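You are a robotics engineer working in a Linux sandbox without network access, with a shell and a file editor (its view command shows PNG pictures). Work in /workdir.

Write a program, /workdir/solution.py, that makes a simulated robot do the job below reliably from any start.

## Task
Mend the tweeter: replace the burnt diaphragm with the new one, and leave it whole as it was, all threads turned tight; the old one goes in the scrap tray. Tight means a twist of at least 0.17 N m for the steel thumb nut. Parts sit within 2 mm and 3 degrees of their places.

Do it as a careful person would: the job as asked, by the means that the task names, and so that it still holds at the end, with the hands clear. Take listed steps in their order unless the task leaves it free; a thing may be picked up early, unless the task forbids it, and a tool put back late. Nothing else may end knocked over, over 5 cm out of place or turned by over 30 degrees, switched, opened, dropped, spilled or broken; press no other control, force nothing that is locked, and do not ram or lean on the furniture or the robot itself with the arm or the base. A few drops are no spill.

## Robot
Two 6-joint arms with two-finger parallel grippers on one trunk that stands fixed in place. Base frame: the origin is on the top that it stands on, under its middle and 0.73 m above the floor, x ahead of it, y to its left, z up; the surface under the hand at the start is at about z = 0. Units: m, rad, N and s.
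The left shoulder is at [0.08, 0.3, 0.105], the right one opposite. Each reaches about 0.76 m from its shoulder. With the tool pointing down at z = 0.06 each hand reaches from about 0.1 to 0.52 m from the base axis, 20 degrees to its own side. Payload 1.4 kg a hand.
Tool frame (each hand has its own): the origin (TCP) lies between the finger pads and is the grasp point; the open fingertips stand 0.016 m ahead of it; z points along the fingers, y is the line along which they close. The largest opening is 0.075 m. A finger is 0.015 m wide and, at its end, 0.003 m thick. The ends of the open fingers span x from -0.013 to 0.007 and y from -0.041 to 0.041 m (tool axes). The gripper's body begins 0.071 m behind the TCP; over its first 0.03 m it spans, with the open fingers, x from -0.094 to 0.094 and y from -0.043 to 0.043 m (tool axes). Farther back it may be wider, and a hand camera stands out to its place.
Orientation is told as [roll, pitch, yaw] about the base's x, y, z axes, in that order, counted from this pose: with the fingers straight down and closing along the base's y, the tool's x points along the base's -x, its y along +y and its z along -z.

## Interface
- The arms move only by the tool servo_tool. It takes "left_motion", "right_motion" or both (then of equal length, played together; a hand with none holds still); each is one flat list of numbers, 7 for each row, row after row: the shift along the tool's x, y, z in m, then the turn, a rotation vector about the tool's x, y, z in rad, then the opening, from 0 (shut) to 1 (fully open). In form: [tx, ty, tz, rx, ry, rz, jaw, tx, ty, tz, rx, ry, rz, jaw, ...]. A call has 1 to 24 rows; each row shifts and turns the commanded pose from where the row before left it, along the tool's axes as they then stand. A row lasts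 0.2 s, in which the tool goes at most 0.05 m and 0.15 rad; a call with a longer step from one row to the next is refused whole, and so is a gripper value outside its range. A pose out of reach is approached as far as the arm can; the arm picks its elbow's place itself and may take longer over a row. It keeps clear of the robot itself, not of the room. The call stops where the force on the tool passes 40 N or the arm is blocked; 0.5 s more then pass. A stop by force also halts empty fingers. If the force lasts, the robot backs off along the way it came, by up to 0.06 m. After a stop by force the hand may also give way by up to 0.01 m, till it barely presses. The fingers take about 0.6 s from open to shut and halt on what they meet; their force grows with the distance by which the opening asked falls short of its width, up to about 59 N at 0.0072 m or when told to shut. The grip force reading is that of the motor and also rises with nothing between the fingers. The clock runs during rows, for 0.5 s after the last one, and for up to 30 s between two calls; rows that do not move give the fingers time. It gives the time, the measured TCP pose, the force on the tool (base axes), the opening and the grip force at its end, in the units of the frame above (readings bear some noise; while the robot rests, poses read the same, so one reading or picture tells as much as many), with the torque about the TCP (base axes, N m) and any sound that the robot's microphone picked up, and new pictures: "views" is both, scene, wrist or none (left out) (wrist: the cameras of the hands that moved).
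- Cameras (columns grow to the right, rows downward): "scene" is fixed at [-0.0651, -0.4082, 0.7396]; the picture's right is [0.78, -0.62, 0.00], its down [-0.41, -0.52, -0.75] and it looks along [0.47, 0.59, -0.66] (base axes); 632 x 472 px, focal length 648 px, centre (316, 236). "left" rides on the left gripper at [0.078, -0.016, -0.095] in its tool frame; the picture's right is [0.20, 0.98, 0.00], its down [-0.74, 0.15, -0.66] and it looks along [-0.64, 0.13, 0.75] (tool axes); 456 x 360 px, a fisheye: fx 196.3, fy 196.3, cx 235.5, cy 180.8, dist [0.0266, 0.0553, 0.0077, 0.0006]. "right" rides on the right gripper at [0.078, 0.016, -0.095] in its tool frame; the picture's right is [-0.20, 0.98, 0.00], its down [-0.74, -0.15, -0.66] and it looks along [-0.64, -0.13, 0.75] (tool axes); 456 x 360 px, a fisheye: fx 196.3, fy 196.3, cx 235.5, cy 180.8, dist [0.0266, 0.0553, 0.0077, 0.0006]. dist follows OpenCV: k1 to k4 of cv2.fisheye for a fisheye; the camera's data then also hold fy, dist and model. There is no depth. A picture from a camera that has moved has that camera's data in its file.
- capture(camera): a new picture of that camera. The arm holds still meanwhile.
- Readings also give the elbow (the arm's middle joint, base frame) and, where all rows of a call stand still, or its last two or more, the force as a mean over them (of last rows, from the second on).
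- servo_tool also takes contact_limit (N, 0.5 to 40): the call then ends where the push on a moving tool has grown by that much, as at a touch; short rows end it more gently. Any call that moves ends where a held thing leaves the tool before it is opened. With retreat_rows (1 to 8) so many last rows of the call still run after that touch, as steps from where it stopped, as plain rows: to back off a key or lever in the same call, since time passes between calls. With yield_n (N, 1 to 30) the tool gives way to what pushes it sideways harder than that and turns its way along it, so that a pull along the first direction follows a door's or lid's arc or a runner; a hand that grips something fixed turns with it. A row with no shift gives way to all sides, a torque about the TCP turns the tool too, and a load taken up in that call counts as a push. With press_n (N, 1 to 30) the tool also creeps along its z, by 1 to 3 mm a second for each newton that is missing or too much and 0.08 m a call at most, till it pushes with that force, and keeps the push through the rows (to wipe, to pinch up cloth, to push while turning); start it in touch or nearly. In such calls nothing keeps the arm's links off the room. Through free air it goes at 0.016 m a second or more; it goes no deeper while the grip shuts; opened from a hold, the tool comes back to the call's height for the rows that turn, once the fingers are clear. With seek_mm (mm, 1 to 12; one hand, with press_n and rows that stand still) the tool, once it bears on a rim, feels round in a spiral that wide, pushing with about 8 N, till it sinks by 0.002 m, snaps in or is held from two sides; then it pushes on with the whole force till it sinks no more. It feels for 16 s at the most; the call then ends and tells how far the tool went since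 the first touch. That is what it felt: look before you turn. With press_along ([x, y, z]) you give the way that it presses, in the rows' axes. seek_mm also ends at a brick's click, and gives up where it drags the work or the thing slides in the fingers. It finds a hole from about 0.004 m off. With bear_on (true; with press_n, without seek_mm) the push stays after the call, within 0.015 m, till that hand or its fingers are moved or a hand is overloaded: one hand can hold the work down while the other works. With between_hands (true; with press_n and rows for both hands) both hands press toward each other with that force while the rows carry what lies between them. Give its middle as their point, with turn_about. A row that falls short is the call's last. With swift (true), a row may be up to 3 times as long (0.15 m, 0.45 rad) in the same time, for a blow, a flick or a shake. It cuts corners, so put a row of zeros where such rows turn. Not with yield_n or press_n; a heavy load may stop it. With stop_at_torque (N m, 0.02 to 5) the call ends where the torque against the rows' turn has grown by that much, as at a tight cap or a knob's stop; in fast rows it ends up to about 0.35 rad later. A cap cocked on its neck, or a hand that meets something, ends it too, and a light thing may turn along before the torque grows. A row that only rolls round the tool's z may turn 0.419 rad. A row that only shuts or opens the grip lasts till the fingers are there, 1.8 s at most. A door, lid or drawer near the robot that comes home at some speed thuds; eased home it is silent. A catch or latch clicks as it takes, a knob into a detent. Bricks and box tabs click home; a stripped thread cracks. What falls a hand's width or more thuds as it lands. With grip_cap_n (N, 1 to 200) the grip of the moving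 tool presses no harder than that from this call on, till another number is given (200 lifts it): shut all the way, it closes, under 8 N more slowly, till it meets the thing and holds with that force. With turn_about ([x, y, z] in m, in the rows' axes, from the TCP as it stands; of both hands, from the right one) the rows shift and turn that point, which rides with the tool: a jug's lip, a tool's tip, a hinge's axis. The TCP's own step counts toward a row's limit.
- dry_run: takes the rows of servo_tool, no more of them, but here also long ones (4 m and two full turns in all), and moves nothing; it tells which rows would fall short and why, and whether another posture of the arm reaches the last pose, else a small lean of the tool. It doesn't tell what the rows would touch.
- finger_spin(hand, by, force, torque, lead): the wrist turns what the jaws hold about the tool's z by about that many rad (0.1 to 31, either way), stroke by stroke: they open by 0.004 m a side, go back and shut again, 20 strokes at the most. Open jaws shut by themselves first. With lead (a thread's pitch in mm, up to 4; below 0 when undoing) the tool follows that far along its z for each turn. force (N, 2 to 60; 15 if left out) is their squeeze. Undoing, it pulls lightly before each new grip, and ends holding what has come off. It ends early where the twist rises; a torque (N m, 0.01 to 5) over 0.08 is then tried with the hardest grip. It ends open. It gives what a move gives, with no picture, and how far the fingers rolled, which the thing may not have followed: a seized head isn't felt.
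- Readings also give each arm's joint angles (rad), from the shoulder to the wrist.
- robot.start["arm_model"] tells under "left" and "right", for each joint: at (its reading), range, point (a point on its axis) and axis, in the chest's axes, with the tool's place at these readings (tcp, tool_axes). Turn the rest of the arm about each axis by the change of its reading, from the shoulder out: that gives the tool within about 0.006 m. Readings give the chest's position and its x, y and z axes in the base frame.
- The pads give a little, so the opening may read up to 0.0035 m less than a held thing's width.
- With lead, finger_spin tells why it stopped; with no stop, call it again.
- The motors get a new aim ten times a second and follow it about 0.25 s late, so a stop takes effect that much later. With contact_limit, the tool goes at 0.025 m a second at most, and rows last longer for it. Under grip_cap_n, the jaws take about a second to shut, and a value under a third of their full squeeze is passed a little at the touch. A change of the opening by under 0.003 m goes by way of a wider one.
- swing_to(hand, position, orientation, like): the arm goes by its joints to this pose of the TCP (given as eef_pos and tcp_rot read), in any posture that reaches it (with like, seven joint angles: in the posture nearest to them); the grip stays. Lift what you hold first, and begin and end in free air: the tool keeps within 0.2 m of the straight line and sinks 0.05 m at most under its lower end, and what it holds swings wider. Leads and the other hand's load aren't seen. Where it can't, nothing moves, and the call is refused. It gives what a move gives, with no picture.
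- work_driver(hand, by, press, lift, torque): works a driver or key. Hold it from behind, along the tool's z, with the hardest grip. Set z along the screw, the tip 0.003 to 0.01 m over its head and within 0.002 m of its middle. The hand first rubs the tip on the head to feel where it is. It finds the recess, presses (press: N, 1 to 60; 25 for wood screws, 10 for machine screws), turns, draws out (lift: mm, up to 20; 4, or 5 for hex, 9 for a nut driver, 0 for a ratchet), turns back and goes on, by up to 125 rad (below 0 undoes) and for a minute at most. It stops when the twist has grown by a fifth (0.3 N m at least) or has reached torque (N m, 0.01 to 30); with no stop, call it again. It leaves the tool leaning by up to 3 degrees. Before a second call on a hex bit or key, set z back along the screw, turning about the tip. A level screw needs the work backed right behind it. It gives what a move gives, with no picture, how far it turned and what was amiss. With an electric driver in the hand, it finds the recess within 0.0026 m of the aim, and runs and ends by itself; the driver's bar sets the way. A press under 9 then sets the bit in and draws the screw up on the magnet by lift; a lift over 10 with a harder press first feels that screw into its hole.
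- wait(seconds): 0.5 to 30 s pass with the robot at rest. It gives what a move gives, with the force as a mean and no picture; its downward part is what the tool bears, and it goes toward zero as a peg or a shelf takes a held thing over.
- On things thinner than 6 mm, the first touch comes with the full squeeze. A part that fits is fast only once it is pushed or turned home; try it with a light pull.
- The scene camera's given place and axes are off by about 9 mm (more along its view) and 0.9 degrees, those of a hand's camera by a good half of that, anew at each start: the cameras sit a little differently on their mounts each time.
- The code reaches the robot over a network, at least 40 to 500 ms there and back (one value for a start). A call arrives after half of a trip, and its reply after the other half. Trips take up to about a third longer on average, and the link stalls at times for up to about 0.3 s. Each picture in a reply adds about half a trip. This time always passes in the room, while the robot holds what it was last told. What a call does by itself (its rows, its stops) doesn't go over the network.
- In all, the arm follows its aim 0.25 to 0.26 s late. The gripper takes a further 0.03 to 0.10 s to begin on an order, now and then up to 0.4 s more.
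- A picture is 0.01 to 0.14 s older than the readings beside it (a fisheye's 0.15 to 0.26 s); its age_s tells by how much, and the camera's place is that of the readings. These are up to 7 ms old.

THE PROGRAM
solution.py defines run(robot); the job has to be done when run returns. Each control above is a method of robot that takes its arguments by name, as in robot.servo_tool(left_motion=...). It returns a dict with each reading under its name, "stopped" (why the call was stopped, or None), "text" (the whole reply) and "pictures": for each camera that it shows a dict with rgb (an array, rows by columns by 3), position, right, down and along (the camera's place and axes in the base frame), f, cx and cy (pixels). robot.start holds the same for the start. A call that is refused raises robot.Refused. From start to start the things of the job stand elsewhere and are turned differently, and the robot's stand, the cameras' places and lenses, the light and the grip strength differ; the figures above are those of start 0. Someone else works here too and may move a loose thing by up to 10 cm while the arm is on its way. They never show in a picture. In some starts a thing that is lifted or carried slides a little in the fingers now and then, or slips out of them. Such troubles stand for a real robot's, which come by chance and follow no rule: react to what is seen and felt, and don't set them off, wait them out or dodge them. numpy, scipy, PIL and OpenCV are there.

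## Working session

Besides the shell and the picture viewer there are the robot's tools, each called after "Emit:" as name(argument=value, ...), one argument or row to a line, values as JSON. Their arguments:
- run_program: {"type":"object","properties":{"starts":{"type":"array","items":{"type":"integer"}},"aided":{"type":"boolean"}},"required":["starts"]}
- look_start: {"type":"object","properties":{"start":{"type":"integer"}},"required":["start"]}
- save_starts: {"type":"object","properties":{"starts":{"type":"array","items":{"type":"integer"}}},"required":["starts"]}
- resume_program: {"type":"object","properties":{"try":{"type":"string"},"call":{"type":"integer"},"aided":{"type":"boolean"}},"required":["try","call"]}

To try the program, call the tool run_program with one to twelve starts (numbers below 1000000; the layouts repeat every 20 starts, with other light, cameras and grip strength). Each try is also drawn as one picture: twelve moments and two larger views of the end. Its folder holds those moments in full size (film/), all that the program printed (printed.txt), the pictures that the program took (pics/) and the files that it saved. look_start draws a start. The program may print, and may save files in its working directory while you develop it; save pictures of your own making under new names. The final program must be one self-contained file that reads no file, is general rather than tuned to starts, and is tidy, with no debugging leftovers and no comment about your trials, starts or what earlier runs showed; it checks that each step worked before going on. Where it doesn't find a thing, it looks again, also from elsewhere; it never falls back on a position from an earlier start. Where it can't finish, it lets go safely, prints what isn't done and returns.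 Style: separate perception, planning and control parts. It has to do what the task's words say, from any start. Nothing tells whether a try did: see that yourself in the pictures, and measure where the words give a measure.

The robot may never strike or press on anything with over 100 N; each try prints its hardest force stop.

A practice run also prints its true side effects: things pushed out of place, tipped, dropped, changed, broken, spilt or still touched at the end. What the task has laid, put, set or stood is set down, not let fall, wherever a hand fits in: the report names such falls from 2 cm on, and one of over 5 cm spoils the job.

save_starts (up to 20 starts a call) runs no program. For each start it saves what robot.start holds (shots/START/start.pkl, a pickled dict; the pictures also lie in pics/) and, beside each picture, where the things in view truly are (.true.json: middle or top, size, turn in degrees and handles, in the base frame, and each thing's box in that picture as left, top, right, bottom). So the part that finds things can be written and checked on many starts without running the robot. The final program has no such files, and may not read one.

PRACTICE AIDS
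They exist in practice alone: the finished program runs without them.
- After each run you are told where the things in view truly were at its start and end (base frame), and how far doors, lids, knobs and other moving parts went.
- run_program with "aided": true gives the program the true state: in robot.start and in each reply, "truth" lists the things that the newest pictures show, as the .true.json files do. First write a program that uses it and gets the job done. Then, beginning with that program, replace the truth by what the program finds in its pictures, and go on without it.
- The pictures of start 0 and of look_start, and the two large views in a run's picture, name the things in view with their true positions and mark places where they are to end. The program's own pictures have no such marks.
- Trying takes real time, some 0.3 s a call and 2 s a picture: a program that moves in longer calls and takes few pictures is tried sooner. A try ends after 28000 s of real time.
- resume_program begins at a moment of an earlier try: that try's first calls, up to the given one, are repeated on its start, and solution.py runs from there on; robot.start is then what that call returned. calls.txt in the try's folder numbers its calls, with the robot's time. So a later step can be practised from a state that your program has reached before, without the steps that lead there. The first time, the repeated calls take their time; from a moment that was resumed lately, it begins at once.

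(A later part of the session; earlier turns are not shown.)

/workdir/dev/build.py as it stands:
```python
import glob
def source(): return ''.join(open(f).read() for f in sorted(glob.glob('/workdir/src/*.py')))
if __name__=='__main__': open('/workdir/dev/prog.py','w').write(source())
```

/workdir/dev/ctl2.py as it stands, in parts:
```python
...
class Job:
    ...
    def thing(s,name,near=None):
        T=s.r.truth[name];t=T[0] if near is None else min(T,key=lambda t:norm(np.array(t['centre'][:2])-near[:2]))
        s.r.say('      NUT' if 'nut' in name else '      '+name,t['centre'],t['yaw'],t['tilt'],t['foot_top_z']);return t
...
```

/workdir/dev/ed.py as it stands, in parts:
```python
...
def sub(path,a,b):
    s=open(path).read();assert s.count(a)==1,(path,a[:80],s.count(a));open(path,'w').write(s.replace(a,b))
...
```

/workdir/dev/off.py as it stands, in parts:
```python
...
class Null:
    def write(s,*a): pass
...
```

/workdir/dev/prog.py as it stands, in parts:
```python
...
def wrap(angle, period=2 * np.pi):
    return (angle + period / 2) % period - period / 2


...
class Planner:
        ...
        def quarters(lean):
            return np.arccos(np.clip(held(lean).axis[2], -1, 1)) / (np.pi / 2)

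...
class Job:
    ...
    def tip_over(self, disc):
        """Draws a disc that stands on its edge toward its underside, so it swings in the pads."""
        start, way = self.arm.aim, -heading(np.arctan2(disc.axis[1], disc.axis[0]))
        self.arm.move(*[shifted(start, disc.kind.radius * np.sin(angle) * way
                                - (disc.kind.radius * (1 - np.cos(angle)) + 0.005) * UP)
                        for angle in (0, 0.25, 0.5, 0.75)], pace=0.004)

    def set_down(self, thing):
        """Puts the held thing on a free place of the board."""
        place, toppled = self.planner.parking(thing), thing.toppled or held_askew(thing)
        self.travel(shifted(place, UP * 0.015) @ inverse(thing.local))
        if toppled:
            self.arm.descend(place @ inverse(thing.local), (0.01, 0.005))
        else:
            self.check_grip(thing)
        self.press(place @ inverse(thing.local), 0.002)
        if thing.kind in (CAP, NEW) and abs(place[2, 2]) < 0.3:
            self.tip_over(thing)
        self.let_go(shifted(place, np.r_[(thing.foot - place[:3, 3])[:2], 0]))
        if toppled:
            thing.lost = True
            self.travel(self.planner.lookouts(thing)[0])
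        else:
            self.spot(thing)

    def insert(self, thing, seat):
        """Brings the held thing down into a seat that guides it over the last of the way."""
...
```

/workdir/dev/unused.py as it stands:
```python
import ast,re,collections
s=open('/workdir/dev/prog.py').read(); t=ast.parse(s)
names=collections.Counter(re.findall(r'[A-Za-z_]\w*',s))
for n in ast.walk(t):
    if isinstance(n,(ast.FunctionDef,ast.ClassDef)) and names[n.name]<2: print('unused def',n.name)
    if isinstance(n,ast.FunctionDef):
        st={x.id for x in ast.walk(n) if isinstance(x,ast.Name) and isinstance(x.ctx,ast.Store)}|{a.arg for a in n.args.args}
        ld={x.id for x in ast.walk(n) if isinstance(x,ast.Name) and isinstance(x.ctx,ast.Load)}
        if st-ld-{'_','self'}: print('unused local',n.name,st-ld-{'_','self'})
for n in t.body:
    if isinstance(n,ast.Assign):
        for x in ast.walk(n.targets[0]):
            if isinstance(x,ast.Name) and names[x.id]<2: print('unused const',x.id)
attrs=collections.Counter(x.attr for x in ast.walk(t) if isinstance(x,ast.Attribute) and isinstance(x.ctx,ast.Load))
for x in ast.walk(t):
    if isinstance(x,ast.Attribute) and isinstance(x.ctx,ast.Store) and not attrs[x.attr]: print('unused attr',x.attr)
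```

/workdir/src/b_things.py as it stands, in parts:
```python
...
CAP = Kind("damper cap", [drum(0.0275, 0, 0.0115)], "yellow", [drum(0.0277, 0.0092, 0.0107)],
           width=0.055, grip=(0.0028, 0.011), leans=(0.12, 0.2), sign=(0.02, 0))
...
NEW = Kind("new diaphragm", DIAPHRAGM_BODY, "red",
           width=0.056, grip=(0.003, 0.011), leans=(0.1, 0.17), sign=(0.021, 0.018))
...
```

```bash
cd /workdir; diff -r bak/src_024 src; cat dev/wrap.py dev/flips.py dev/ed.py dev/stub.py
```

```text
diff -r bak/src_024/b_things.py src/b_things.py
206c206
< HAND_PROFILE = ((0.006, 0.018), (-0.008, 0.018), (-0.097, -0.068))
---
> HAND_PROFILE = ((0.006, 0.018), (-0.008, 0.018), (-0.1, -0.064))
diff -r bak/src_024/c_perception.py src/c_perception.py
343a344,356
> def colour_specks(view, kind, board, others):
>     """Places on the board where a little of a thing's colour shows, as when it stands on edge."""
>     labels, specks = ndimage.label(view.cues[kind.colour][1] > 0.6)[0], []
>     alike = [other for other in others if other.kind.colour == kind.colour]
>     for label in np.flatnonzero(np.bincount(labels.ravel())[1:] > 25) + 1:
>         pixels = np.argwhere(labels == label)[:, ::-1]
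>         points = view.on_level(pixels, BOARD_TOP + kind.radius)
>         known = any(other.crossed(view.eye, points).mean() > 0.3 for other in alike)
>         if beyond_board(board, points.mean(0)) < 0 and not known:
>             specks.append(np.r_[points.mean(0)[:2], BOARD_TOP + kind.height])
>     return specks
> 
> 
378a392,397
> def filtered(view, pixels, cell, response):
>     """A filter's answer on a grid of pixels."""
>     shade = np.log(view.sample(view.grey, pixels) + 8).astype(np.float32)
>     return cv2.GaussianBlur(response(shade, cell), (0, 0), 0.8)
> 
> 
386,387c405
<     score = response(np.log(view.sample(view.grey, pixels) + 8).astype(np.float32), cell)
<     score = cv2.GaussianBlur(score, (0, 0), 0.8)
---
>     score = filtered(view, pixels, cell, response)
398a417,432
> def turned_to_holes(views, cover):
>     """The cover's pose, turned about its axis if the views clearly show its holes elsewhere."""
>     cell, turns = 0.0005, np.radians(np.arange(-60, 60, 2))
>     places = np.array([STUD_PLACES @ turn(UP * angle).T for angle in turns])[..., :2]
>     merit = np.zeros(len(turns))
>     for view in views:
>         _, pixels = view.plan(cover.pose @ frame(UP * COVER_TOP), (COVER.radius,) * 2, cell)
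>         score = filtered(view, pixels, cell, hole_response) * view.clear(pixels)
>         cells = np.round((places + COVER.radius) / cell).astype(int)
>         merit += ndimage.maximum_filter(score, 9)[cells[..., 0], cells[..., 1]].sum(1) / len(views)
>     merit = ndimage.gaussian_filter1d(merit, 1, mode="wrap")
>     if merit.max() < merit[np.abs(turns) < 0.1].max() + 0.3:
>         return cover.pose
>     return cover.pose @ upright(0, 0, 0, turns[merit.argmax()])
> 
> 
659,663c693,695
<             turns = [pose @ upright(0, 0, 0, turned) for turned in (0, 0.7, -0.7)[:1 + 2 * free]]
<             starts = [(start, [hole for view in views
<                                for hole in find_holes(view, Thing(COVER, start), reach)])
<                       for start in turns] + [(pose, [])]
<             windows = windows[-3:]
---
>             cover = Thing(COVER, turned_to_holes(views, Thing(COVER, pose)))
>             holes = [hole for view in views for hole in find_holes(view, cover, min(reach, 0.008))]
>             starts, windows = [(cover.pose, holes), (cover.pose, [])], windows[-3:]
762c794,797
<         guesses = [Thing(kind, upright(*place)) for place, _ in patches]
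---
>         places = [place for place, _ in patches]
>         if kind in (CAP, NEW) and not places:
>             places = colour_specks(view, kind, self.board, known)
>         guesses = [Thing(kind, upright(*place, yaw_of(thing.pose))) for place in places]
815c850,851
<         matches = [match(turn(tilt) @ way_up) for way_up in ways_up for tilt in tilts]
---
>         turned = turn(UP * yaw_of(guess.pose))
>         matches = [match(turn(tilt) @ turned @ way_up) for way_up in ways_up for tilt in tilts]
diff -r bak/src_024/d_planning.py src/d_planning.py
68c68
<     return (-0.78, -0.7) if thing.upturned else (-0.7, -0.4, -0.1)
---
>     return (-0.7, -0.6) if thing.upturned else (-0.7, -0.4, -0.1)
224c224,227
<         """The pose in which a held thing comes to a place; if `alike`, turned by thirds only."""
---
>         """The pose in which a held thing comes to a place.
> 
>         If `alike`, it is turned as the place is, or, where the arm needs that, by a third.
>         """
228,229c231,232
<         opening = loose_opening(thing.kind.width)
<         return self.best(hands, np.zeros(len(hands)), opening, thing) @ thing.local
---
>         costs = (0, 0.3, 0.3) if alike else np.zeros(len(hands))
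>         return self.best(hands, costs, loose_opening(thing.kind.width), thing) @ thing.local
273,274c276
<             # A disc on its edge had better lean to the side to which it may fall.
<             askew = abs(quarters(lean) - left + (0.05 if left == 1 and kind in (CAP, NEW) else 0))
---
>             askew = abs(quarters(lean) - left)
diff -r bak/src_024/e_control.py src/e_control.py
101c101
<         """Brings the tool itself, not only its command, to the target."""
---
>         """Brings the tool itself, not only its command, to the target, but does not force it."""
104a105,106
>                 break
>             if self.pose[2, 3] > self.aim[2, 3] + 0.007:
diff -r bak/src_024/f_job.py src/f_job.py
197a198,204
>     def tip_over(self, disc):
>         """Draws a disc that stands on its edge toward its underside, so it swings in the pads."""
>         start, way = self.arm.aim, -heading(np.arctan2(disc.axis[1], disc.axis[0]))
>         self.arm.move(*[shifted(start, disc.kind.radius * np.sin(angle) * way
>                                 - (disc.kind.radius * (1 - np.cos(angle)) + 0.005) * UP)
>                         for angle in (0, 0.25, 0.5, 0.75)], pace=0.004)
> 
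206a214,215
>         if thing.kind in (CAP, NEW) and abs(place[2, 2]) < 0.3:
>             self.tip_over(thing)
448c457
<             thing.put(upright(*thing.foot[:2], BOARD_TOP))
---
>             thing.put(upright(*thing.foot[:2], BOARD_TOP, yaw_of(thing.pose)))
"""Development only: runs the built program with logging, and compares its beliefs with the truth."""
import sys,os,time,traceback,types,pickle
import numpy as np
from rec import Rec
NAMES={'thumb nut':'steel thumb nut','damper cap':'yellow damper cap','magnet':'horn tweeter magnet'}
def f(a,k=1000,n=1): return ' '.join(f'{x*k:.{n}f}' for x in np.ravel(a))
def go(robot,source=None,resume=None,hook=None):
    P=types.ModuleType('prog');sys.modules['prog']=P;src=source or open('/workdir/dev/prog.py').read();open('prog_used.py','w').write(src);exec(compile(src,'prog_used.py','exec'),P.__dict__)
    r=Rec(robot,resume);S=open('sum.txt','w',buffering=1);J=[None];clock=[0]
    def say(*a): print(*a,file=S);r.say('   >',*a)
    def W():
        s=J[0].scene;m=r.truth['horn tweeter magnet'][0]
        return P.upright(*s.magnet.foot[:2],0,P.yaw_of(s.board))@P.inverse(P.upright(*m['centre'][:2],0))
    def err(t,pose=None):
        T=r.truth.get(NAMES.get(t.kind.name,t.kind.name))
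        if not T or 'horn tweeter magnet' not in r.truth: return ''
        pose=t.pose if pose is None else pose;w=W();c=P.carry(P.inverse(w),P.carry(pose,P.UP*t.kind.height/2));x=min(T,key=lambda x:np.linalg.norm(x['centre']-c))
        o=f"e[{f(c-x['centre'])}] z{x['foot_top_z'][0]*1000:.0f}"+(f" TILT{x['tilt']}" if x['tilt']>1 else '')
        if t.kind is P.COVER: o+=' dy%.1f'%np.degrees(P.wrap(P.yaw_of(P.inverse(w)@pose)-np.radians(x['yaw']+90),2*np.pi/3))
        if t.kind is P.NUT and abs(x['foot_top_z'][0]-0.078)<0.006: o+=' yaw%.0f'%x['yaw']
        return o
    def after(cls,name,fn):
        old=getattr(cls,name)
        def new(self,*a,**k):
            res=old(self,*a,**k);fn(self,res,*a,**k);return res
        setattr(cls,name,new)
    def before(cls,name,fn):
        old=getattr(cls,name)
        def new(self,*a,**k):
            fn(self,*a,**k);return old(self,*a,**k)
        new.__name__=name
        setattr(cls,name,new)
    after(P.Job,'__init__',lambda s,res,*a:J.__setitem__(0,s))
    def noted(s,res,reply): clock[0]=reply['clock']
    after(P.Arm,'note',noted)
    def played(s,res,*a,**k):
        z=s.pose[:3,2];r.say('     at',f(s.pose[:3,3]),'yaw %.2f'%P.hand_yaw(s.pose),'lag',f(P.gap(s.aim,s.pose)[:3]),err(s.load) if s.load else '')
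        if res and 'torque' not in res: say(f'#{r.n} STOP',res[:150])
    after(P.Arm,'play',played)
    B=open('beliefs.pkl','wb')
    def looked(s,v,**k):
        sc=s.scene;pickle.dump(dict(n=r.n,cam=v.pose,mount=v.mount,opening=v.opening,truth=dict(r.truth),board=sc.board,magnet=sc.magnet.pose,lost=[t.lost for t in sc.things],
            things=[(t.kind.name,t.pose,'arm' if t.carrier is s.arm else 'magnet' if t.carrier is sc.magnet else 'tray' if t.carrier else None) for t in sc.things]),B);B.flush()
        r.say(f'     look #{r.n} b{v.board_support[0]}/{v.board_support[1]} t{v.tweeter_support[0]}/{v.tweeter_support[1]}')
        if v.tweeter_support[1]>20 and v.tweeter_support[0]<0.6*v.tweeter_support[1] or v.board_support[1]>20 and v.board_support[0]<0.6*v.board_support[1]: say(f'#{r.n} WEAK b{v.board_support[0]}/{v.board_support[1]} t{v.tweeter_support[0]}/{v.tweeter_support[1]}')
    after(P.Job,'look',looked)
    last=[0];ofit=P.fit
    def fit(*a,**k):
        res=ofit(*a,**k);last[0]=max(last[0],res[1]);return res
    P.fit=fit
    after(P.Scene,'match_nut',lambda s,res,*a,**k:last.__setitem__(0,max(last[0],res[1])))
    def sup(v=None):
        x=last[0];last[0]=0;return '%.2f'%x
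    after(P.Scene,'locate',lambda s,res,v,t,*a,**k:say(f'#{r.n} loc',t.kind.name.split()[-1][:5],sup(v),'NONE '+err(t) if res is None else f"d[{f((res-t.pose)[:2,3])}] "+err(t,res)+(' axis '+f(res[:3,2],1,2) if res[2,2]<0.99 else '')))
    after(P.Scene,'in_hand',lambda s,res,v,t,*a,**k:say(f'#{r.n} held',sup(v),'NONE '+err(t) if res is None else f"d[{f(P.gap(res,t.pose)[:3])}|{f(P.gap(res,t.pose)[3:],57.3)}] "+err(t,res)))
    after(P.Scene,'gauge',lambda s,res,v,t,h:say(f'#{r.n} gauge',sup(),'NONE' if res is None else f"d[{f((res-t.pose)[:3,3])}] "+err(t,res)))
    after(P.Scene,'find',lambda s,res,v,t,j:say(f'#{r.n} found',t.kind.name,f(t.middle,1000,0),sup(),err(t)) if res else None)
    after(P.Scene,'identify',lambda s,res,v,t:say(f'#{r.n} ident',t.kind.name,'guess',f(t.foot,1000,0),sup(),'NONE '+err(t) if res is None else 'axis '+f(res[:3,2],1,2)+' '+err(t,res)))
    after(P.Planner,'closeups',lambda s,res,t:None if res else say(f'#{r.n} no closeups',f(t.foot,1000,0)))
    after(P.Job,'sits',lambda s,res,t,*a:say(f'#{r.n} sits',res,err(t)))
    def surveyed(s,res):
        c=s.scene.calibration;say('survey board',f(s.scene.board[:2,3]),f(P.yaw_of(s.scene.board),57.3),'studs',f(np.array(s.scene.stud_turns)-P.yaw_of(s.scene.board),57.3),'magnet',f(P.carry(P.inverse(s.scene.board),s.scene.magnet.foot)[:2]),'mount',f(c.state[c.MOUNT]))
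    after(P.Job,'survey',surveyed)
    for name in ('put_aside','scrap','put_in','screw_on'):
        before(P.Job,name,lambda s,t,*a,name=name:say(f'== #{r.n} t{clock[0]:.0f} {name} {t.kind.name} at',f(t.foot,1000,0)))
    after(P.Job,'take',lambda s,res,t:say(f'#{r.n} taken o{s.arm.opening} g{s.arm.grip_force} yaw%.2f lean%.2f'%(P.hand_yaw(s.arm.pose),P.hand_lean(s.arm.pose)),err(t)))
    after(P.Job,'press',lambda s,res,*a,**k:say(f'#{r.n} press',f(P.gap(s.arm.pose,a[0])[:3]),err(s.arm.load) if s.arm.load else ''))
    after(P.Job,'tip_over',lambda s,res,t:say(f'#{r.n} tipped g{s.arm.grip_force} lag',f(P.gap(s.arm.aim,s.arm.pose)[:3]),'lean %.2f'%P.hand_lean(s.arm.pose),(r.capture(camera='scene'),err(t))[1]))
    after(P.Job,'insert',lambda s,res,t,*a,**k:say(f'#{r.n} inserted',err(t)))
    after(P.Job,'unscrew',lambda s,res,t:say(f'#{r.n} off g{s.arm.grip_force}',err(t)))
    def stroked(s,res,nut,*a,**k):
        (say if 'stop_at_torque' in k else r.say)(f'#{r.n} stroke g{s.arm.grip_force:.0f} T{s.arm.torque}',(res or '')[:18],err(nut))
    after(P.Job,'stroke',stroked)
    def printed(*a):
        print(*a);e=sys.exc_info()[1]
        say(f'!! #{r.n}',*a,'' if e is None or isinstance(e,P.Trouble) else 'CRASH '+' | '.join(l.strip() for l in traceback.format_exc().split('\n') if 'prog_used' in l)[-400:]+repr(e))
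    P.print=printed
    def dump(s,*a):
        sc=s.scene;c=sc.calibration
        pickle.dump(dict(n=r.n,state=c.state,cov=c.covariance,board=sc.board,magnet=sc.magnet.pose,done=[t in s.done for t in sc.things],turns=sc.stud_turns,command=s.arm.command,asked=s.arm.asked,
            things=[(t.kind.name,t.local,None if t.carrier is None else 'magnet' if t.carrier is sc.magnet else 'tray' if t.carrier is sc.tray else 'arm',getattr(t,'lost',False)) for t in sc.things]),open(f'state{r.n}.pkl','wb'))
    before(P.Job,'next_step',dump);P.dump=dump
    if hasattr(P.Job,'wiggle'): after(P.Job,'wiggle',lambda s,res:say(f'#{r.n} wiggle',f(s.arm.load.foot[2]),err(s.arm.load)))
    if hasattr(P.Arm,'descend'): after(P.Arm,'descend',lambda s,res,T,h,*a:say(f'#{r.n} descend',f(s.pose[:3,3]-T[:3,3]),err(s.load)) if s.load else None)
    if hook: hook(P,r,say,err)
    t0=time.process_time()
    try: P.run(r)
    except Exception: say('CRASH',' | '.join(l.strip() for l in traceback.format_exc().split('\n') if 'prog_used' in l or 'solution' in l or l[:1] not in ' T')[-500:],repr(sys.exc_info()[1]))
    say(f'END #{r.n} t{clock[0]:.0f} cpu{time.process_time()-t0:.0f}')

def restore(P,r,job,run,n):
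    """Gives a fresh job the beliefs that an earlier try had after call n."""
    from rec import load
    D=pickle.load(open(f'/workdir/runs/{run}/state{n}.pkl','rb'));L=load(run)[:n+1];sc=job.scene;c=sc.calibration;a=job.arm
    for nm,kw,rep in L[1:]: pickle.dump((nm,kw,rep),r.f);r.note(rep)
    r.n=n;r.old=[];c.state,c.covariance=D['state'],D['cov'];sc.board=D['board'];sc.magnet=P.Thing(P.MAGNET,D['magnet']);sc.stud_turns=D['turns']
    a.note([x[2] for x in L if 'left_opening' in x[2]][-1]);a.command,a.asked=D['command'],D['asked']
    K={k.name:k for k in (P.COVER,P.CAP,P.BURNT,P.NUT,P.NEW,P.TRAY)}
    for name,local,carrier,lost in D['things']:
        t=sc.add(K[name],local);t.carrier=carrier;t.lost=lost
        if carrier=='arm': a.load=t;a.width=t.kind.width
        if t.kind is P.TRAY: sc.tray=t
    T=sc.things;job.parts=[T[2],T[6],T[1],T[0]]+T[3:6];job.done={t for t,d in zip(T,D.get('done',[])) if d}
    for t in sc.things: t.carrier={None:None,'magnet':sc.magnet,'arm':a,'tray':sc.tray}[t.carrier]
"""Development only: turns parts over before they are put in, to try the recovery."""
import os,numpy as np,wrap
from wrap import f
def make(plan,limit=2200,stop='screw_on'):
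  def hook(P,r,say,err):
    st=int(os.getcwd().split('start')[-1]);left=list(plan(st));on_=P.Job.next_step;on=P.Arm.note
    def tilt(t):
        r.capture(camera='scene');return r.truth[wrap.NAMES.get(t.kind.name,t.kind.name)][0]['tilt']
    def twin(t):
        m=P.frame(P.UP*t.kind.height/2);return t.pose@m@P.frame(axes=P.UPSIDE_DOWN)@P.inverse(m)
    def flip(s,t):
        a,pl=s.arm,s.planner
        if t.kind is P.COVER:
            H=[P.tip_grip_pose(t,y,l) for l in (-0.7,-0.55) for y in pl.yaws(t.pose)];h=pl.best(H,np.repeat((0,0.3),len(H)//2),0.042,t)
            s.reach_for(t,h);a.squeeze(0.007);t.put(t.pose,a);a.load=t;a.approach(P.shifted(a.pose,P.UP*0.03))
            lean=P.hand_lean(h)+1.95;C=[];places,room=pl.free_places(t,0.03)
            for p in places[room>min(0.03,room.max()-0.01)]:
                for d in (-0.8,0.8):
                    q=P.resting(t.kind,(P.hand_pose(p,pl.linkage.bearing(p)+d,lean)@t.local)[:3,:3],p)@P.inverse(t.local);C.append(P.shifted(q,P.UP*max(0.014-P.lowest(q),0)))
            h=pl.best(C,np.zeros(len(C)),0.075,t);s.travel(P.shifted(h,P.UP*0.02));s.press(h,0.0);a.load=None;t.put(t.pose);a.set_fingers(0.075)
            a.approach(P.shifted(a.pose,-0.06*a.pose[:3,2]+P.UP*0.02),pace=0.03);t.lost=True;s.travel(pl.overviews()[0])
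        else:
            for i in range(4):
                t.put(twin(t));s.put_aside(t)
                if tilt(t)>150: break
                s.seek(t)
            t.put(P.upright(*t.middle[:2],0.011));t.lost=True
        say(f'@{r.n} FLIPPED',t.kind.name,tilt(t))
    def next_step(s):
        due=on_(s)
        if due and due[0].__name__==stop: say('ENOUGH');raise SystemExit
        if due and due[0].__name__=='put_in' and due[1].carrier is None and due[1].kind.name.split()[0] in left:
            left.remove(due[1].kind.name.split()[0]);say(f'@{r.n} flipping',due[1].kind.name)
            return (lambda t: flip(s,t)),due[1]
        return due
    P.Job.next_step=next_step
    def note(s,rep):
        on(s,rep)
        if rep.get('clock',0)>limit: say('TIME UP');raise SystemExit
    P.Arm.note=note
    run=P.run
    def guarded(robot):
        try: run(robot)
        except SystemExit: pass
    P.run=guarded
  return hook
A,B,C,D,E,F=['/workdir/src/'+n for n in ('a_geometry.py','b_things.py','c_perception.py','d_planning.py','e_control.py','f_job.py')]
def sub(path,a,b):
    s=open(path).read();assert s.count(a)==1,(path,a[:80],s.count(a));open(path,'w').write(s.replace(a,b))
def func(path,name,new,indent=''):
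    """replaces the def/class of that name (up to the next blank line followed by same-or-less indent)"""
    import re
    s=open(path).read();m=list(re.finditer(r'^'+indent+r'(def|class) '+name+r'\b',s,re.M));assert len(m)==1,(name,len(m));i=m[0].start()
    e=re.search(r'\n\n+(?= {0,%d}\S)'%len(indent),s[i:]);j=i+e.start() if e else len(s.rstrip('\n'))
    open(path,'w').write(s[:i]+new.strip('\n')+s[j:])
def meth(path,name,new): func(path,name,new,'    ')
import sys; sys.path.insert(0,'/workdir/dev'); import wrap
def run(robot): wrap.go(robot)
```

```bash
cd /workdir; cat > /tmp/e1.py <<'EOF'
import sys; sys.path.insert(0,'/workdir/dev')
from ed import *
s=open(F).read()
i=s.index("    def tip_over(self, disc):"); j=s.index("    def set_down(self, thing):")
s=s[:i]+s[j:]
s=s.replace("""        if thing.kind in (CAP, NEW) and abs(place[2, 2]) < 0.3:
            self.tip_over(thing)
""","")
open(F,'w').write(s)
sub(D,"""            askew = abs(quarters(lean) - left)
""","""            # A disc stands on its edge best when it is turned a trifle short of the quarter.
            askew = abs(quarters(lean) - left - (0.02 if left == 1 and kind in (CAP, NEW) else 0))
""")
w=open('/workdir/dev/wrap.py').read().split('\n')
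open('/workdir/dev/wrap.py','w').write('\n'.join(l for l in w if "'tip_over'" not in l))
EOF
python3 /tmp/e1.py; python3 dev/build.py; python3 dev/unused.py; awk 'length>100' src/*.py; cd /tmp && python3 /workdir/dev/fake.py | tail -2; cd /workdir; for r in 027_start82 027_start138; do echo == $r; grep -E "FLIPP|press|ident|found|!!|==|taken" runs/$r/sum.txt | cut -c1-130 | sed -n '20,200p' | head -90; done
```

```text
unused def run
The tweeter is mended.
356 679.1000000000166 12.898755311965942
== 027_start82
#184 taken o0.0544 g12.4 yaw-1.80 lean-0.60 e[0.1 0.7 0.5] z20
#189 press 1.3 0.2 -1.4 e[-0.1 -1.1 -1.1] z-1 TILT83
#200 ident new diaphragm guess 265 197 40 0.93 axis -0.83 -0.55 -0.04 e[0.5 0.8 -0.8] z-1 TILT90
== #200 t399 put_aside new diaphragm at 267 199 38
#212 taken o0.0538 g15.2 yaw0.59 lean-0.41 e[0.7 0.8 0.1] z8 TILT90
#216 press 0.4 -0.2 -2.2 e[0.2 -0.7 0.2] z4 TILT159
@220 FLIPPED new diaphragm 180
#226 ident new diaphragm guess 337 211 11 0.96 axis -0.00 -0.00 -1.00 e[-0.4 0.2 0.1] z11 TILT180
== #226 t435 put_aside new diaphragm at 334 211 29
#237 taken o0.0551 g20.3 yaw-0.23 lean0.19 e[0.3 0.2 -0.1] z20 TILT179
#241 press -0.3 -0.3 -0.5 e[0.5 -0.5 -0.1] z11 TILT180
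#249 ident new diaphragm guess 298 186 29 0.98 axis -0.00 -0.00 -1.00 e[-0.0 0.2 -0.0] z11 TILT180
== #249 t469 put_aside new diaphragm at 297 187 29
#262 taken o0.0552 g19.9 yaw0.82 lean-0.61 e[0.5 -0.2 1.1] z22 TILT180
#266 press -0.2 0.6 -0.6 e[-1.1 -1.7 -0.4] z1 TILT94
#276 ident new diaphragm guess 265 198 40 0.94 axis 0.84 0.54 0.01 e[-0.3 0.4 -1.5] z3 TILT90
== #276 t509 put_aside new diaphragm at 269 198 37
#287 taken o0.0548 g14.6 yaw0.58 lean-0.41 e[-0.7 0.2 -1.0] z12 TILT90
#291 press 2.2 -0.3 -2.2 e[0.3 1.2 -2.2] z8 TILT20
#299 ident new diaphragm guess 337 209 11 1.00 axis 0.00 0.00 1.00 e[0.5 0.2 -0.3] z11
== #299 t544 put_in new diaphragm at 337 209 11
#310 taken o0.055 g15.7 yaw-0.23 lean0.09 e[0.3 -0.5 -0.9] z20
== #324 t570 put_aside damper cap at 459 171 23
#336 taken o0.0559 g31.3 yaw1.62 lean-0.60 e[0.3 0.6 -0.3] z18
#341 press 0.5 0.4 0.5 e[-0.2 -0.1 -0.5] z5 TILT86
#352 ident damper cap guess 267 200 39 0.96 axis -0.83 -0.55 -0.02 e[0.1 0.1 -1.2] z7 TILT90
== #352 t613 put_aside damper cap at 268 203 39
#363 taken o0.056 g31.0 yaw0.58 lean-0.41 e[-0.2 -0.4 0.2] z18 TILT90
#367 press 1.2 -0.6 -1.2 e[-0.3 -0.4 -1.2] z9 TILT160
@371 FLIPPED damper cap 180
#377 ident damper cap guess 358 209 11 1.00 axis 0.00 -0.00 -1.00 e[0.2 -0.4 -0.1] z11 TILT180
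== #377 t648 put_aside damper cap at 355 210 23
#388 taken o0.055 g26.1 yaw-0.24 lean0.19 e[0.6 0.3 0.1] z20 TILT180
#392 press -1.1 -1.4 -1.1 e[1.1 1.0 0.0] z11 TILT180
#400 ident damper cap guess 452 291 24 0.85 axis -0.10 -0.01 -1.00 e[0.6 0.5 3.6] z11 TILT180
== #400 t684 put_aside damper cap at 452 290 26
#413 taken o0.0557 g30.6 yaw-1.73 lean-0.70 e[0.3 -0.4 3.1] z18 TILT179
#418 press 1.1 0.2 1.0 e[-2.6 -1.6 0.6] z8 TILT92
#428 ident damper cap guess 249 200 38 1.00 axis 0.00 0.00 -1.00 e[-0.3 0.4 -0.1] z11 TILT180
== #428 t731 put_aside damper cap at 280 238 23
#439 taken o0.0554 g35.4 yaw-0.75 lean0.20 e[0.6 0.5 0.4] z21 TILT179
#443 press 0.2 -0.3 -0.7 e[0.4 0.8 -0.1] z11 TILT177
#451 ident damper cap guess 453 292 24 0.97 axis -0.05 -0.02 -1.00 e[-0.3 0.7 3.0] z11 TILT180
== #451 t765 put_aside damper cap at 454 292 26
#466 taken o0.056 g30.9 yaw-1.91 lean-0.70 e[-0.0 -0.9 2.6] z24 TILT180
#471 press 0.3 0.4 1.0 e[-2.5 -1.4 0.5] z5 TILT92
#481 ident damper cap guess 268 200 38 1.00 axis 0.00 0.00 -1.00 e[0.0 -0.4 -0.1] z11 TILT180
== #481 t814 put_aside damper cap at 306 229 23
#492 taken o0.0558 g31.6 yaw-0.22 lean0.19 e[0.9 1.0 -0.6] z21 TILT179
#496 press 1.2 0.4 -1.1 e[0.5 0.6 -0.7] z10 TILT177
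#504 ident damper cap guess 455 292 24 0.96 axis -0.05 -0.02 -1.00 e[0.4 0.5 3.1] z11 TILT180
== #504 t849 put_aside damper cap at 455 293 26
#518 taken o0.0561 g31.5 yaw-1.91 lean-0.70 e[0.9 -2.7 1.9] z23 TILT180
#523 press -0.1 0.8 2.9 e[-1.8 -0.9 2.5] z6 TILT92
#533 ident damper cap guess 269 201 38 1.00 axis 0.00 -0.00 -1.00 e[-0.0 0.1 -0.1] z11 TILT180
== #533 t897 put_aside damper cap at 305 230 23
#547 taken o0.0556 g31.1 yaw-0.22 lean0.20 e[0.7 0.7 -1.2] z25 TILT180
#551 press -0.4 -0.0 -1.0 e[0.8 1.4 -0.8] z11 TILT178
#559 ident damper cap guess 453 292 24 0.96 axis -0.05 -0.02 -1.00 e[0.6 0.3 3.1] z11 TILT180
== #559 t934 put_aside damper cap at 453 292 26
#572 taken o0.0558 g30.9 yaw-1.89 lean-0.70 e[-0.0 0.0 1.9] z23 TILT180
#577 press 1.0 -0.2 0.5 e[-2.8 -0.9 -0.9] z0 TILT92
#587 ident damper cap guess 249 200 38 1.00 axis 0.00 -0.00 -1.00 e[-0.1 0.4 -0.1] z11 TILT180
== #587 t982 put_aside damper cap at 287 226 23
#598 taken o0.0557 g30.4 yaw-0.23 lean0.19 e[0.1 0.4 0.0] z22 TILT180
#602 press 0.8 0.5 0.1 e[0.1 0.8 -0.5] z11 TILT177
#610 ident damper cap guess 454 292 24 0.95 axis -0.05 -0.03 -1.00 e[-0.1 0.8 3.1] z11 TILT180
== #610 t1017 put_aside damper cap at 454 293 26
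#625 taken o0.0562 g35.3 yaw-1.95 lean-0.69 e[-0.2 -0.6 2.7] z24 TILT180
#630 press 0.4 0.7 0.6 e[-2.3 -0.9 0.3] z6 TILT92
#640 ident damper cap guess 249 200 38 1.00 axis 0.00 -0.00 -1.00 e[0.4 -0.2 -0.1] z11 TILT180
== #640 t1066 put_aside damper cap at 288 226 23
#651 taken o0.0544 g24.9 yaw-0.23 lean0.18 e[0.1 0.9 -0.0] z20 TILT180
#655 press 1.1 0.1 0.5 e[-0.6 1.4 -0.5] z11 TILT179
#663 ident damper cap guess 455 292 23 0.95 axis -0.07 -0.02 -1.00 e[-0.3 0.2 3.2] z11 TILT180
== #663 t1101 put_aside damper cap at 455 291 26
#676 taken o0.0548 g24.8 yaw-1.82 lean-0.70 e[0.2 0.5 2.7] z18 TILT179
#681 press 0.9 -0.5 0.3 e[-2.9 -2.1 -0.1] z1 TILT92
#691 ident damper cap guess 249 200 38 1.00 axis 0.00 -0.00 -1.00 e[-0.2 0.4 -0.1] z11 TILT180
== #691 t1149 put_aside damper cap at 290 223 23
#703 taken o0.0547 g25.7 yaw-2.06 lean-0.60 e[-0.1 -0.2 0.7] z21 TILT179
#708 press 0.6 -0.4 -0.5 e[-1.4 -0.1 -0.6] z1 TILT94
#718 ident damper cap guess 269 200 39 0.95 axis 0.83 0.55 0.01 e[-0.4 -0.2 -1.3] z2 TILT90
== #718 t1195 put_aside damper cap at 273 201 38
#729 taken o0.0549 g25.1 yaw0.60 lean-0.41 e[-0.3 0.5 -0.8] z11 TILT91
#733 press 0.9 -1.1 -1.5 e[0.2 1.1 -1.2] z8 TILT21
#741 ident damper cap guess 356 209 11 1.00 axis -0.00 0.00 1.00 e[0.1 -0.4 -0.2] z11
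== #741 t1230 put_in damper cap at 354 209 11
#752 taken o0.0558 g31.3 yaw-0.23 lean0.11 e[-0.3 0.9 -0.1] z19
== #767 t1256 put_in rear cover at 257 343 11
== 027_start138
#182 taken o0.0551 g15.0 yaw-1.75 lean-0.70 e[0.5 -1.0 -0.2] z22
#187 press 0.1 -0.3 -1.1 e[-0.5 -0.3 -2.0] z3 TILT88
#198 ident new diaphragm guess 223 172 39 0.93 axis -0.94 -0.35 -0.01 e[0.0 -0.3 -0.3] z-2 TILT90
== #198 t462 put_aside new diaphragm at 230 164 38
#209 taken o0.0536 g11.4 yaw0.35 lean-0.11 e[5.6 2.3 -0.6] z9 TILT90
#213 press -0.0 -0.2 -0.6 e[2.7 1.1 3.4] z-1 TILT145
@217 FLIPPED new diaphragm 180
#223 ident new diaphragm guess 231 174 11 0.97 axis -0.21 0.02 -0.98 e[-0.5 -0.5 2.4] z11 TILT180
== #223 t504 put_aside new diaphragm at 230 176 31
#237 taken o0.0548 g15.2 yaw-2.42 lean-0.60 e[-1.0 0.3 1.8] z24 TILT180
#242 press 0.5 0.7 0.0 e[-1.7 -4.2 -1.0] z3 TILT95
#252 ident new diaphragm guess 222 193 39 0.81 NONE e[-26.4 -27.8 19.0] z11 TILT180
#256 ident new diaphragm guess 255 225 11 0.92 axis 0.00 0.00 -1.00 e[-0.7 -0.4 0.0] z11 TILT180
== #256 t573 put_aside new diaphragm at 254 226 29
#268 taken o0.055 g15.8 yaw-2.27 lean-0.61 e[-0.8 -0.5 0.1] z22 TILT180
#273 press 0.2 -0.7 0.4 e[-1.3 -1.9 -0.4] z2 TILT95
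#283 ident new diaphragm guess 223 172 40 0.94 axis 0.94 0.35 0.02 e[-0.5 0.1 -0.9] z5 TILT90
== #283 t628 put_aside new diaphragm at 226 167 38
#294 taken o0.0537 g10.9 yaw0.35 lean-0.11 e[-1.0 0.1 -0.1] z14 TILT90
#298 press 0.2 -0.3 -1.0 e[-1.9 -0.3 -0.9] z7 TILT35
#306 ident new diaphragm guess 232 178 11 0.91 axis 0.00 0.00 1.00 e[-0.1 -0.5 -0.3] z11
== #306 t669 put_in new diaphragm at 231 177 11
#317 taken o0.0535 g11.2 yaw0.34 lean0.10 e[-0.3 -0.3 -0.2] z21
== #331 t704 put_aside damper cap at 193 124 23
#344 taken o0.0545 g21.4 yaw-0.70 lean0.19 e[0.2 0.4 -1.2] z23
#348 press 0.3 0.4 -0.2 e[-0.4 0.1 -1.2] z13
#357 ident damper cap guess 219 178 24 1.00 axis 0.00 0.00 1.00 e[0.1 -0.2 -0.1] z11
== #357 t749 put_aside damper cap at 219 178 23
#369 taken o0.0545 g21.4 yaw-2.26 lean-0.71 e[0.6 -0.6 -0.6] z23
#373 press -0.3 -0.9 -0.6 e[0.9 0.7 -2.0] z12 TILT89
#384 ident damper cap guess 204 167 39 0.93 axis 0.16 0.99 -0.01 e[-0.5 -0.6 -0.1] z11 TILT90
== #384 t801 put_aside damper cap at 201 163 39
#396 taken o0.0545 g22.3 yaw-1.72 lean-0.41 e[-0.3 -0.2 0.7] z23 TILT90
#400 press 1.5 -0.1 -0.7 e[0.6 0.2 -1.5] z11 TILT159
@404 FLIPPED damper cap 180
#410 ident damper cap guess 204 158 11 1.00 axis -0.00 0.00 -1.00 e[-0.5 -0.6 -0.2] z11 TILT180
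== #410 t847 put_aside damper cap at 202 159 23
#422 taken o0.0548 g21.5 yaw-2.27 lean-0.70 e[-1.8 -1.0 -0.5] z23 TILT179
#426 press -0.0 0.2 -0.0 e[0.2 0.6 -0.5] z1 TILT92
#436 ident damper cap guess 204 166 39 0.97 axis -0.17 -0.99 0.01 e[-0.2 0.0 0.3] z2 TILT90
== #436 t898 put_aside damper cap at 200 162 39
#447 taken o0.0548 g21.6 yaw-1.74 lean-0.40 e[-0.8 -0.5 1.2] z12 TILT90
#451 press 0.5 -1.1 -0.6 e[0.5 2.2 -1.4] z7 TILT21
#459 ident damper cap guess 203 156 11 1.00 axis 0.00 0.00 1.00 e[-0.7 0.2 -0.1] z11
== #459 t942 put_in damper cap at 201 157 11
#472 taken o0.0546 g20.5 yaw-0.70 lean0.12 e[-0.4 0.4 -0.3] z24
== #487 t980 put_in rear cover at 342 229 11
#498 taken o0.0294 g44.1 yaw-0.17 lean0.23 e[-0.7 -1.0 0.4] z15 dy0.3
```

```bash
cd /workdir; sed -n 560,867p src/c_perception.py
```

```text
            edges.append((view, outline[shown], found, normals))
            sought += max(len(outline), 40 if thing.kind is TRAY else 24)
        count = sum(len(rim) for _, rim, _, _ in edges)
        noise = np.r_[np.full(count, 0.6), np.full(2 * len(marks), 0.3)]
        state = robust_step(residuals, state, np.zeros(6), information, noise, window)[0]
    agree = np.abs(residuals(state)) < 1
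    marks_met = agree[count:].reshape(-1, 2).all(1).sum()
    return pose(state), (agree[:count].sum() + 6 * marks_met) / sought


class Scene:
    """What is known of the board and the things on it, kept up to date from the pictures."""

    def __init__(self, calibration):
        self.calibration = calibration
        self.board = self.magnet = self.tray = None
        self.things = []
        self.stud_turns = []

    def add(self, kind, pose, carrier=None):
        self.things.append(Thing(kind, pose, carrier))
        return self.things[-1]

    def seat(self, kind, stud=0):
        """The place of a part in the tweeter."""
        if kind is NUT:
            return self.magnet.pose @ frame(STUD_PLACES[stud] + UP * (PLATE_TOP + COVER_TOP))
        return self.magnet.pose @ frame(UP * (CAP_SEAT if kind is CAP else PLATE_TOP))

    def besides(self, thing):
        return [other for other in [self.magnet] + self.things
                if other is not thing and not other.lost]

    def free_studs(self, nut):
        """The studs that no other nut is on."""
        taken = [other.foot for other in self.besides(nut) if other.carrier is self.magnet]
        return [stud for stud in range(3)
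                if all(apart(self.seat(NUT, stud)[:3, 3], foot) > 0.01 for foot in taken)]

    def fixed(self):
        """The bodies that make the tweeter's outline."""
        return [self.magnet] + [thing for thing in self.things
                                if thing.kind is COVER and thing.carrier is self.magnet]

    def ground(self, place):
        """The height of what lies under a place: the tray's floor, the board or the table."""
        tray = self.tray
        if not tray.lost and (np.abs(carry(inverse(tray.pose), place)[:2]) < TRAY_HALF).all():
            return BOARD_TOP + TRAY_WALL
        return BOARD_TOP if beyond_board(self.board, place) < 0 else 0.0

    def observe(self, view, joints, windows=(8, 4, 2.5, 2), tips=False):
        """Gives a picture its true pose, from the edges of the board and the tweeter."""
        fixed = [] if self.magnet.lost else self.fixed()
        loose = [thing for thing in self.besides(None) if thing not in fixed]
        shift = self.calibration.absorb(view, joints, self.board, fixed, loose, windows, tips)
        self.magnet.put(shifted(self.magnet.pose, np.r_[shift, 0]))

    def find_board(self, view, joints):
        """Ties the world to the board. Tells whether the picture shows it."""
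        calibration, cue = self.calibration, board_cue(view)
        view.pose = told = calibration.tool(joints) @ calibration.mount()
        board = find_board(view, cue) if cue else None
        if board is None:
            return False
        calibration.absorb(view, joints, board, [], [], (50, 30, 16, 8), cue=cue)
        board = told @ inverse(view.pose) @ board
        board = upright(*board[:2, 3], BOARD_TOP, yaw_of(board))
        calibration.reset()
        calibration.absorb(view, joints, board, [], [], (50, 30, 16, 8), cue=cue)
        calibration.absorb(view, joints, board, [], [], (4, 2.5, 2))
        if not borne_out(view.board_support):
            calibration.reset()
            return False
        self.board = board
        return True

    def find_tweeter(self, view, joints):
        """Looks for the tweeter, which is closed at first. Tells whether the picture shows it."""
        closed = self.magnet is None or len(self.fixed()) > 1
        yaw = yaw_of(self.board if self.magnet is None else self.magnet.pose)
        loose = [thing for thing in self.things if thing.carrier is not self.magnet]
        level = BOARD_TOP if closed else -0.005
        for place, _ in colour_patches(view, MAGNET, self.board, loose, level):
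            pose = upright(*place[:2], BOARD_TOP, yaw)
            body, cover = Thing(MAGNET, pose), Thing(COVER, shifted(pose, UP * PLATE_TOP))
            before = self.calibration.state, self.calibration.covariance.copy()
            self.calibration.forget(Calibration.TWEETER)
            shift = self.calibration.absorb(view, joints, self.board, [body, cover][:1 + closed],
                                            loose, (22, 14, 8, 4, 2.5, 2))
            if borne_out(view.tweeter_support):
                self.magnet = self.magnet or body
                self.magnet.put(shifted(pose, np.r_[shift, 0]))
                self.magnet.lost = False
                return True
            self.calibration.state, self.calibration.covariance = before
        return False

    def find_studs(self, view):
        """Refines the tweeter's turn from the bores of the nuts that sit on it."""
        top = PLATE_TOP + COVER_TOP + NUT.height
        if not self.stud_turns:
            pixels = [find_mark(view, self.magnet.pose @ frame(UP * top), 0.055, nut_response)]
        else:
            pixels = [find_mark(view, self.magnet.pose @ frame(place + UP * top), 0.008,
                                nut_response) for place in STUD_PLACES]
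        for pixel in [pixel for pixel, score in pixels if score > 0.5]:
            place = view.on_level(pixel, BOARD_TOP + top) - self.magnet.foot
            if abs(norm(place[:2]) - norm(STUD_PLACES[0])) < 0.003:
                known = yaw_of(self.magnet.pose)
                turned = wrap(np.arctan2(place[1], place[0]) - known, STUD_ANGLES[1])
                self.stud_turns.append(known + turned)
        if self.stud_turns:
            self.magnet.put(upright(*self.magnet.foot, np.median(self.stud_turns)))

    def hiders(self, thing):
        """The things that would spoil this one's outline."""
        return [other for other in self.besides(thing) if thing.kind not in (NEW, CAP, BURNT)
                or other.top > thing.top + 0.001 and other.kind not in (MAGNET, TRAY)]

    def match(self, views, thing, reach, free=False):
        """The pose of a resting thing within reach of its place, and the share that bears it out.

        Only a `free` one may also rest at another height or tilt than it is thought to.
        """
        kind = TOPPLED_CAP if thing.kind is CAP and thing.toppled else thing.kind
        others = self.hiders(thing)
        spread = np.r_[2 * reach, 2 * reach, (0.02, 0.3, 0.3) if free else (2e-4, 2e-3, 2e-3), 0.3]
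        windows = [window for window in (30, 16) if window < 1600 * reach] + [10, 5, 2.5, 2]
        if kind is TRAY:
            starts = [(thing.pose @ upright(0, 0, 0, step * np.pi / 4), []) for step in range(4)]
        elif kind is COVER and thing.carrier is not self.magnet and not thing.toppled:
            pose = fit(views, thing, spread, others, windows, pivot=kind.waist)[0]
            cover = Thing(COVER, turned_to_holes(views, Thing(COVER, pose)))
            holes = [hole for view in views for hole in find_holes(view, cover, min(reach, 0.008))]
            starts, windows = [(cover.pose, holes), (cover.pose, [])], windows[-3:]
        else:
            starts = [(thing.pose, [])]
        return max((fit(views, Thing(kind, start), spread, others, windows, holes, pivot=kind.waist)
                    for start, holes in starts), key=lambda result: result[1])

    def match_nut(self, views, nut, reach):
        """The pose of a nut that rests near its place, as it is turned, and how well it shows."""
        if abs(nut.axis[2]) > 0.6:
            found = [match_standing(view, nut, reach) for view in views]
        else:
            found = [match_shape(view, nut, reach, self.board, self.besides(nut)) for view in views]
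        middles, scores = np.array([middle for middle, _ in found]), [score for _, score in found]
        discord = max(norm(middles[0] - middles[-1]) - 0.004, 0)
        return shifted(nut.pose, middles.mean(0) - nut.middle), np.mean(scores) - 50 * discord

    def locate(self, view, thing, reach=0.008):
        """The pose of a thing that rests within reach of where it is thought to be, or None."""
        if thing.kind is NUT:
            pose, score = self.match_nut([view], thing, reach)
            return pose if score > 0.45 else None
        pose, support = self.match([view], thing, reach)
        return pose if support > 0.52 else None

    def gauge(self, view, nut, height):
        """The pose of an upright nut whose foot is at a known height, or None."""
        guess = Thing(NUT, shifted(nut.pose, UP * (height - nut.foot[2])))
        pose, score = self.match_nut([view], guess, 0.01)
        return pose if score > 0.12 else None

    def in_hand(self, view, thing, tool):
        """The pose of a held thing, which may have slid or swung between the pads, or None."""
        spread, marks = np.r_[0.001, 0.0005, 0.003, 0.01, 0.05, 0.02], []
        if thing.kind is NUT:
            pixel, score = find_bore(view, thing, 0.016)
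            marks = [(view, UP * NUT.height, pixel)] if score > 0.12 else []
        elif thing.kind is COVER and thing.foot[2] > BOARD_TOP + 0.05:
            marks = find_holes(view, thing, 0.008)
        pose, support = fit([view], thing, spread, self.hiders(thing), (10, 5, 2.5, 2), marks,
                            turn(UP * hand_yaw(tool)), thing.kind.grip[0] + 0.005)
        return pose if support >= (0.2 if thing.kind is NUT else 0.5) else None

    # Seeking what is lost

    def find_on_stud(self, view, nut):
        """Looks for a nut on the studs that no other nut is known to be on."""
        for stud in self.free_studs(nut):
            guess = Thing(NUT, shifted(self.seat(NUT, stud), UP * THREAD_LENGTH / 2))
            if find_bore(view, guess, 0.004)[1] > 0.5:
                nut.put(shifted(guess.pose, UP * THREAD_LENGTH / 2), self.magnet)
                return True
        return False

    def find_in_tray(self, view, thing):
        """Looks in the tray for a patch of the thing's size that is neither tray nor board."""
        cell, height = 0.002, thing.kind.height / 2
        plane = shifted(self.tray.pose, UP * (TRAY_WALL + height))
        points, pixels = view.plan(plane, TRAY_HALF, cell)
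        foreign = (view.clear(pixels) & (view.sample(view.cues["yellow"][1], pixels) < 0.45)
                   & (view.sample(view.board, pixels) < 0.5))
        kernel = disc(0.8 * thing.kind.radius, cell)
        share = cv2.filter2D(foreign.astype(np.float32), -1, kernel / kernel.sum(),
                             borderType=cv2.BORDER_CONSTANT)
        if share.max() < 0.75:
            return False
        thing.put(upright(*(points[share > share.max() - 0.05].mean(0) - UP * height)), self.tray)
        return True

    def find_tray(self, view):
        matches = [self.match([view], guess, 0.015) for guess in self.guesses(view, self.tray)]
        pose, support = max(matches, key=lambda result: result[1], default=(None, 0))
        if support > 0.52:
            self.tray.put(pose)
        return support > 0.52

    def find(self, view, thing, joints):
        """Finds what one picture is enough for: the tweeter, the tray, and parts on them."""
        if thing is self.magnet:
            return self.find_tweeter(view, joints)
        if thing is self.tray:
            return self.find_tray(view)
        return (thing.kind is NUT and self.find_on_stud(view, thing)
                or thing.kind is BURNT and self.find_in_tray(view, thing))

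    def guesses(self, view, thing, margin=0.0):
        """Where a lost thing may be, the likeliest first. A toppled part may be as it was left."""
        kind, known = thing.kind, self.besides(thing)
        patches = [(np.r_[place[:2], self.ground(place)], score)
                   for place, score in colour_patches(view, kind, self.board, known, margin=margin)]
        if kind is NUT:
            for cover in [other for other in known if other.kind is COVER]:
                level = cover.foot[2] + COVER_TOP
                patches += [(place, score + 0.2) for place, score
                            in colour_patches(view, kind, self.board, known, level, on=cover)]
        elif kind is not TRAY:
            loose = [other for other in known if self.magnet not in (other, other.carrier)]
            for level in (0.025, 0.055):
                patches += colour_patches(view, kind, self.board, loose, level, on=self.magnet)
        patches.sort(key=lambda patch: 2 * max(apart(patch[0], thing.middle), 0.1) - patch[1])
        places = [place for place, _ in patches]
        if kind in (CAP, NEW) and not places:
            places = colour_specks(view, kind, self.board, known)
        guesses = [Thing(kind, upright(*place, yaw_of(thing.pose))) for place in places]
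        return [Thing(kind, thing.pose)] + guesses if thing.toppled and kind is not NUT else guesses

    def identify_nut(self, views, guess):
        """Tells by its shape and its bore whether a nut stands, stands on its head, or lies."""
        others = self.besides(None)

        def match(tilt, yaw, place, reach):
            axes = turn(UP * yaw) @ turn((0, tilt, 0))
            nut = Thing(NUT, resting(NUT, axes, np.r_[place[:2], guess.foot[2]]))
            pose, score = self.match_nut(views, nut, reach)
            nut.put(pose)
            if abs(axes[2, 2]) > 0.6:
                score += np.mean([match_shape(view, nut, 0, self.board, others)[1]
                                  for view in views])
            known = any(norm(nut.middle - other.middle) < 0.018 for other in others)
            return 0 if known else score, yaw, nut

        def best(matches):
            return max(matches, key=lambda result: result[0])

        on_foot, on_head = (best(match(tilt, 0, guess.foot, reach) for reach in (0.012, 0.025))
                            for tilt in (0, np.pi))
        if max(on_foot[0], on_head[0]) > 1.15:
            return (on_foot if on_foot[0] > on_head[0] + 0.35 else on_head)[2].pose
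        _, yaw, nut = best(match(np.pi / 2, step * np.pi / 8, guess.foot, 0.02)
                           for step in range(16))
        score, _, nut = best(match(np.pi / 2, yaw + step * 0.08, nut.middle, 0.005)
                             for step in range(-3, 4))
        return nut.pose if score > 0.5 else None

    def identify(self, views, guess):
        """The pose of a thing that two close views show near a guess, however it rests, or None."""
        kind = guess.kind
        if kind is NUT:
            return self.identify_nut(views, guess)

        def support(thing):
            """The height that the thing would rest on."""
            seat = self.seat(kind)[:3, 3]
            return seat[2] if norm(thing.foot - seat) < 0.005 else self.ground(thing.middle)

        def match(axes, credit=0.0):
            start = Thing(kind, resting(kind, axes, np.r_[guess.middle[:2], guess.bottom]))
            pose, share = self.match(views, start, 0.02, free=True)
            thing = Thing(kind, pose)
            over = thing.bottom - support(thing)
            hovers = over > 0.008 and apart(thing.middle, self.magnet.foot) > MAGNET.radius
            credit += 0.15 * face_evidence(views, thing) + 50 * min(over + 0.003, 0) - 0.2 * hovers
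            return share + credit, share, thing

        tilts = [np.zeros(3)] + [0.6 * heading(quarters * np.pi / 2) for quarters in range(4)]
        ways_up = (np.eye(3), UPSIDE_DOWN) if kind.sign else (np.eye(3),)
        turned = turn(UP * yaw_of(guess.pose))
        matches = [match(turn(tilt) @ turned @ way_up) for way_up in ways_up for tilt in tilts]
        matches += [match(guess.pose[:3, :3], 0.1)] if guess.toppled else []
        merit, share, thing = max(matches, key=lambda result: result[0])
        if min(merit, share) < 0.52 or self.magnet.contains(thing.middle):
            return None
        if abs(thing.axis[2]) > 0.98 and thing.bottom < support(thing) + 0.004:
            axes = turn(UP * yaw_of(thing.pose)) @ ways_up[int(thing.upturned)]
            start = Thing(kind, resting(kind, axes, np.r_[thing.middle[:2], support(thing)]))
            level, level_share = self.match(views, start, 0.005)
            if level_share > 0.85 * share:
                return level
        return thing.pose


def borne_out(support):
    agree, sought = support
    return agree >= max(20, 0.5 * sought)
```

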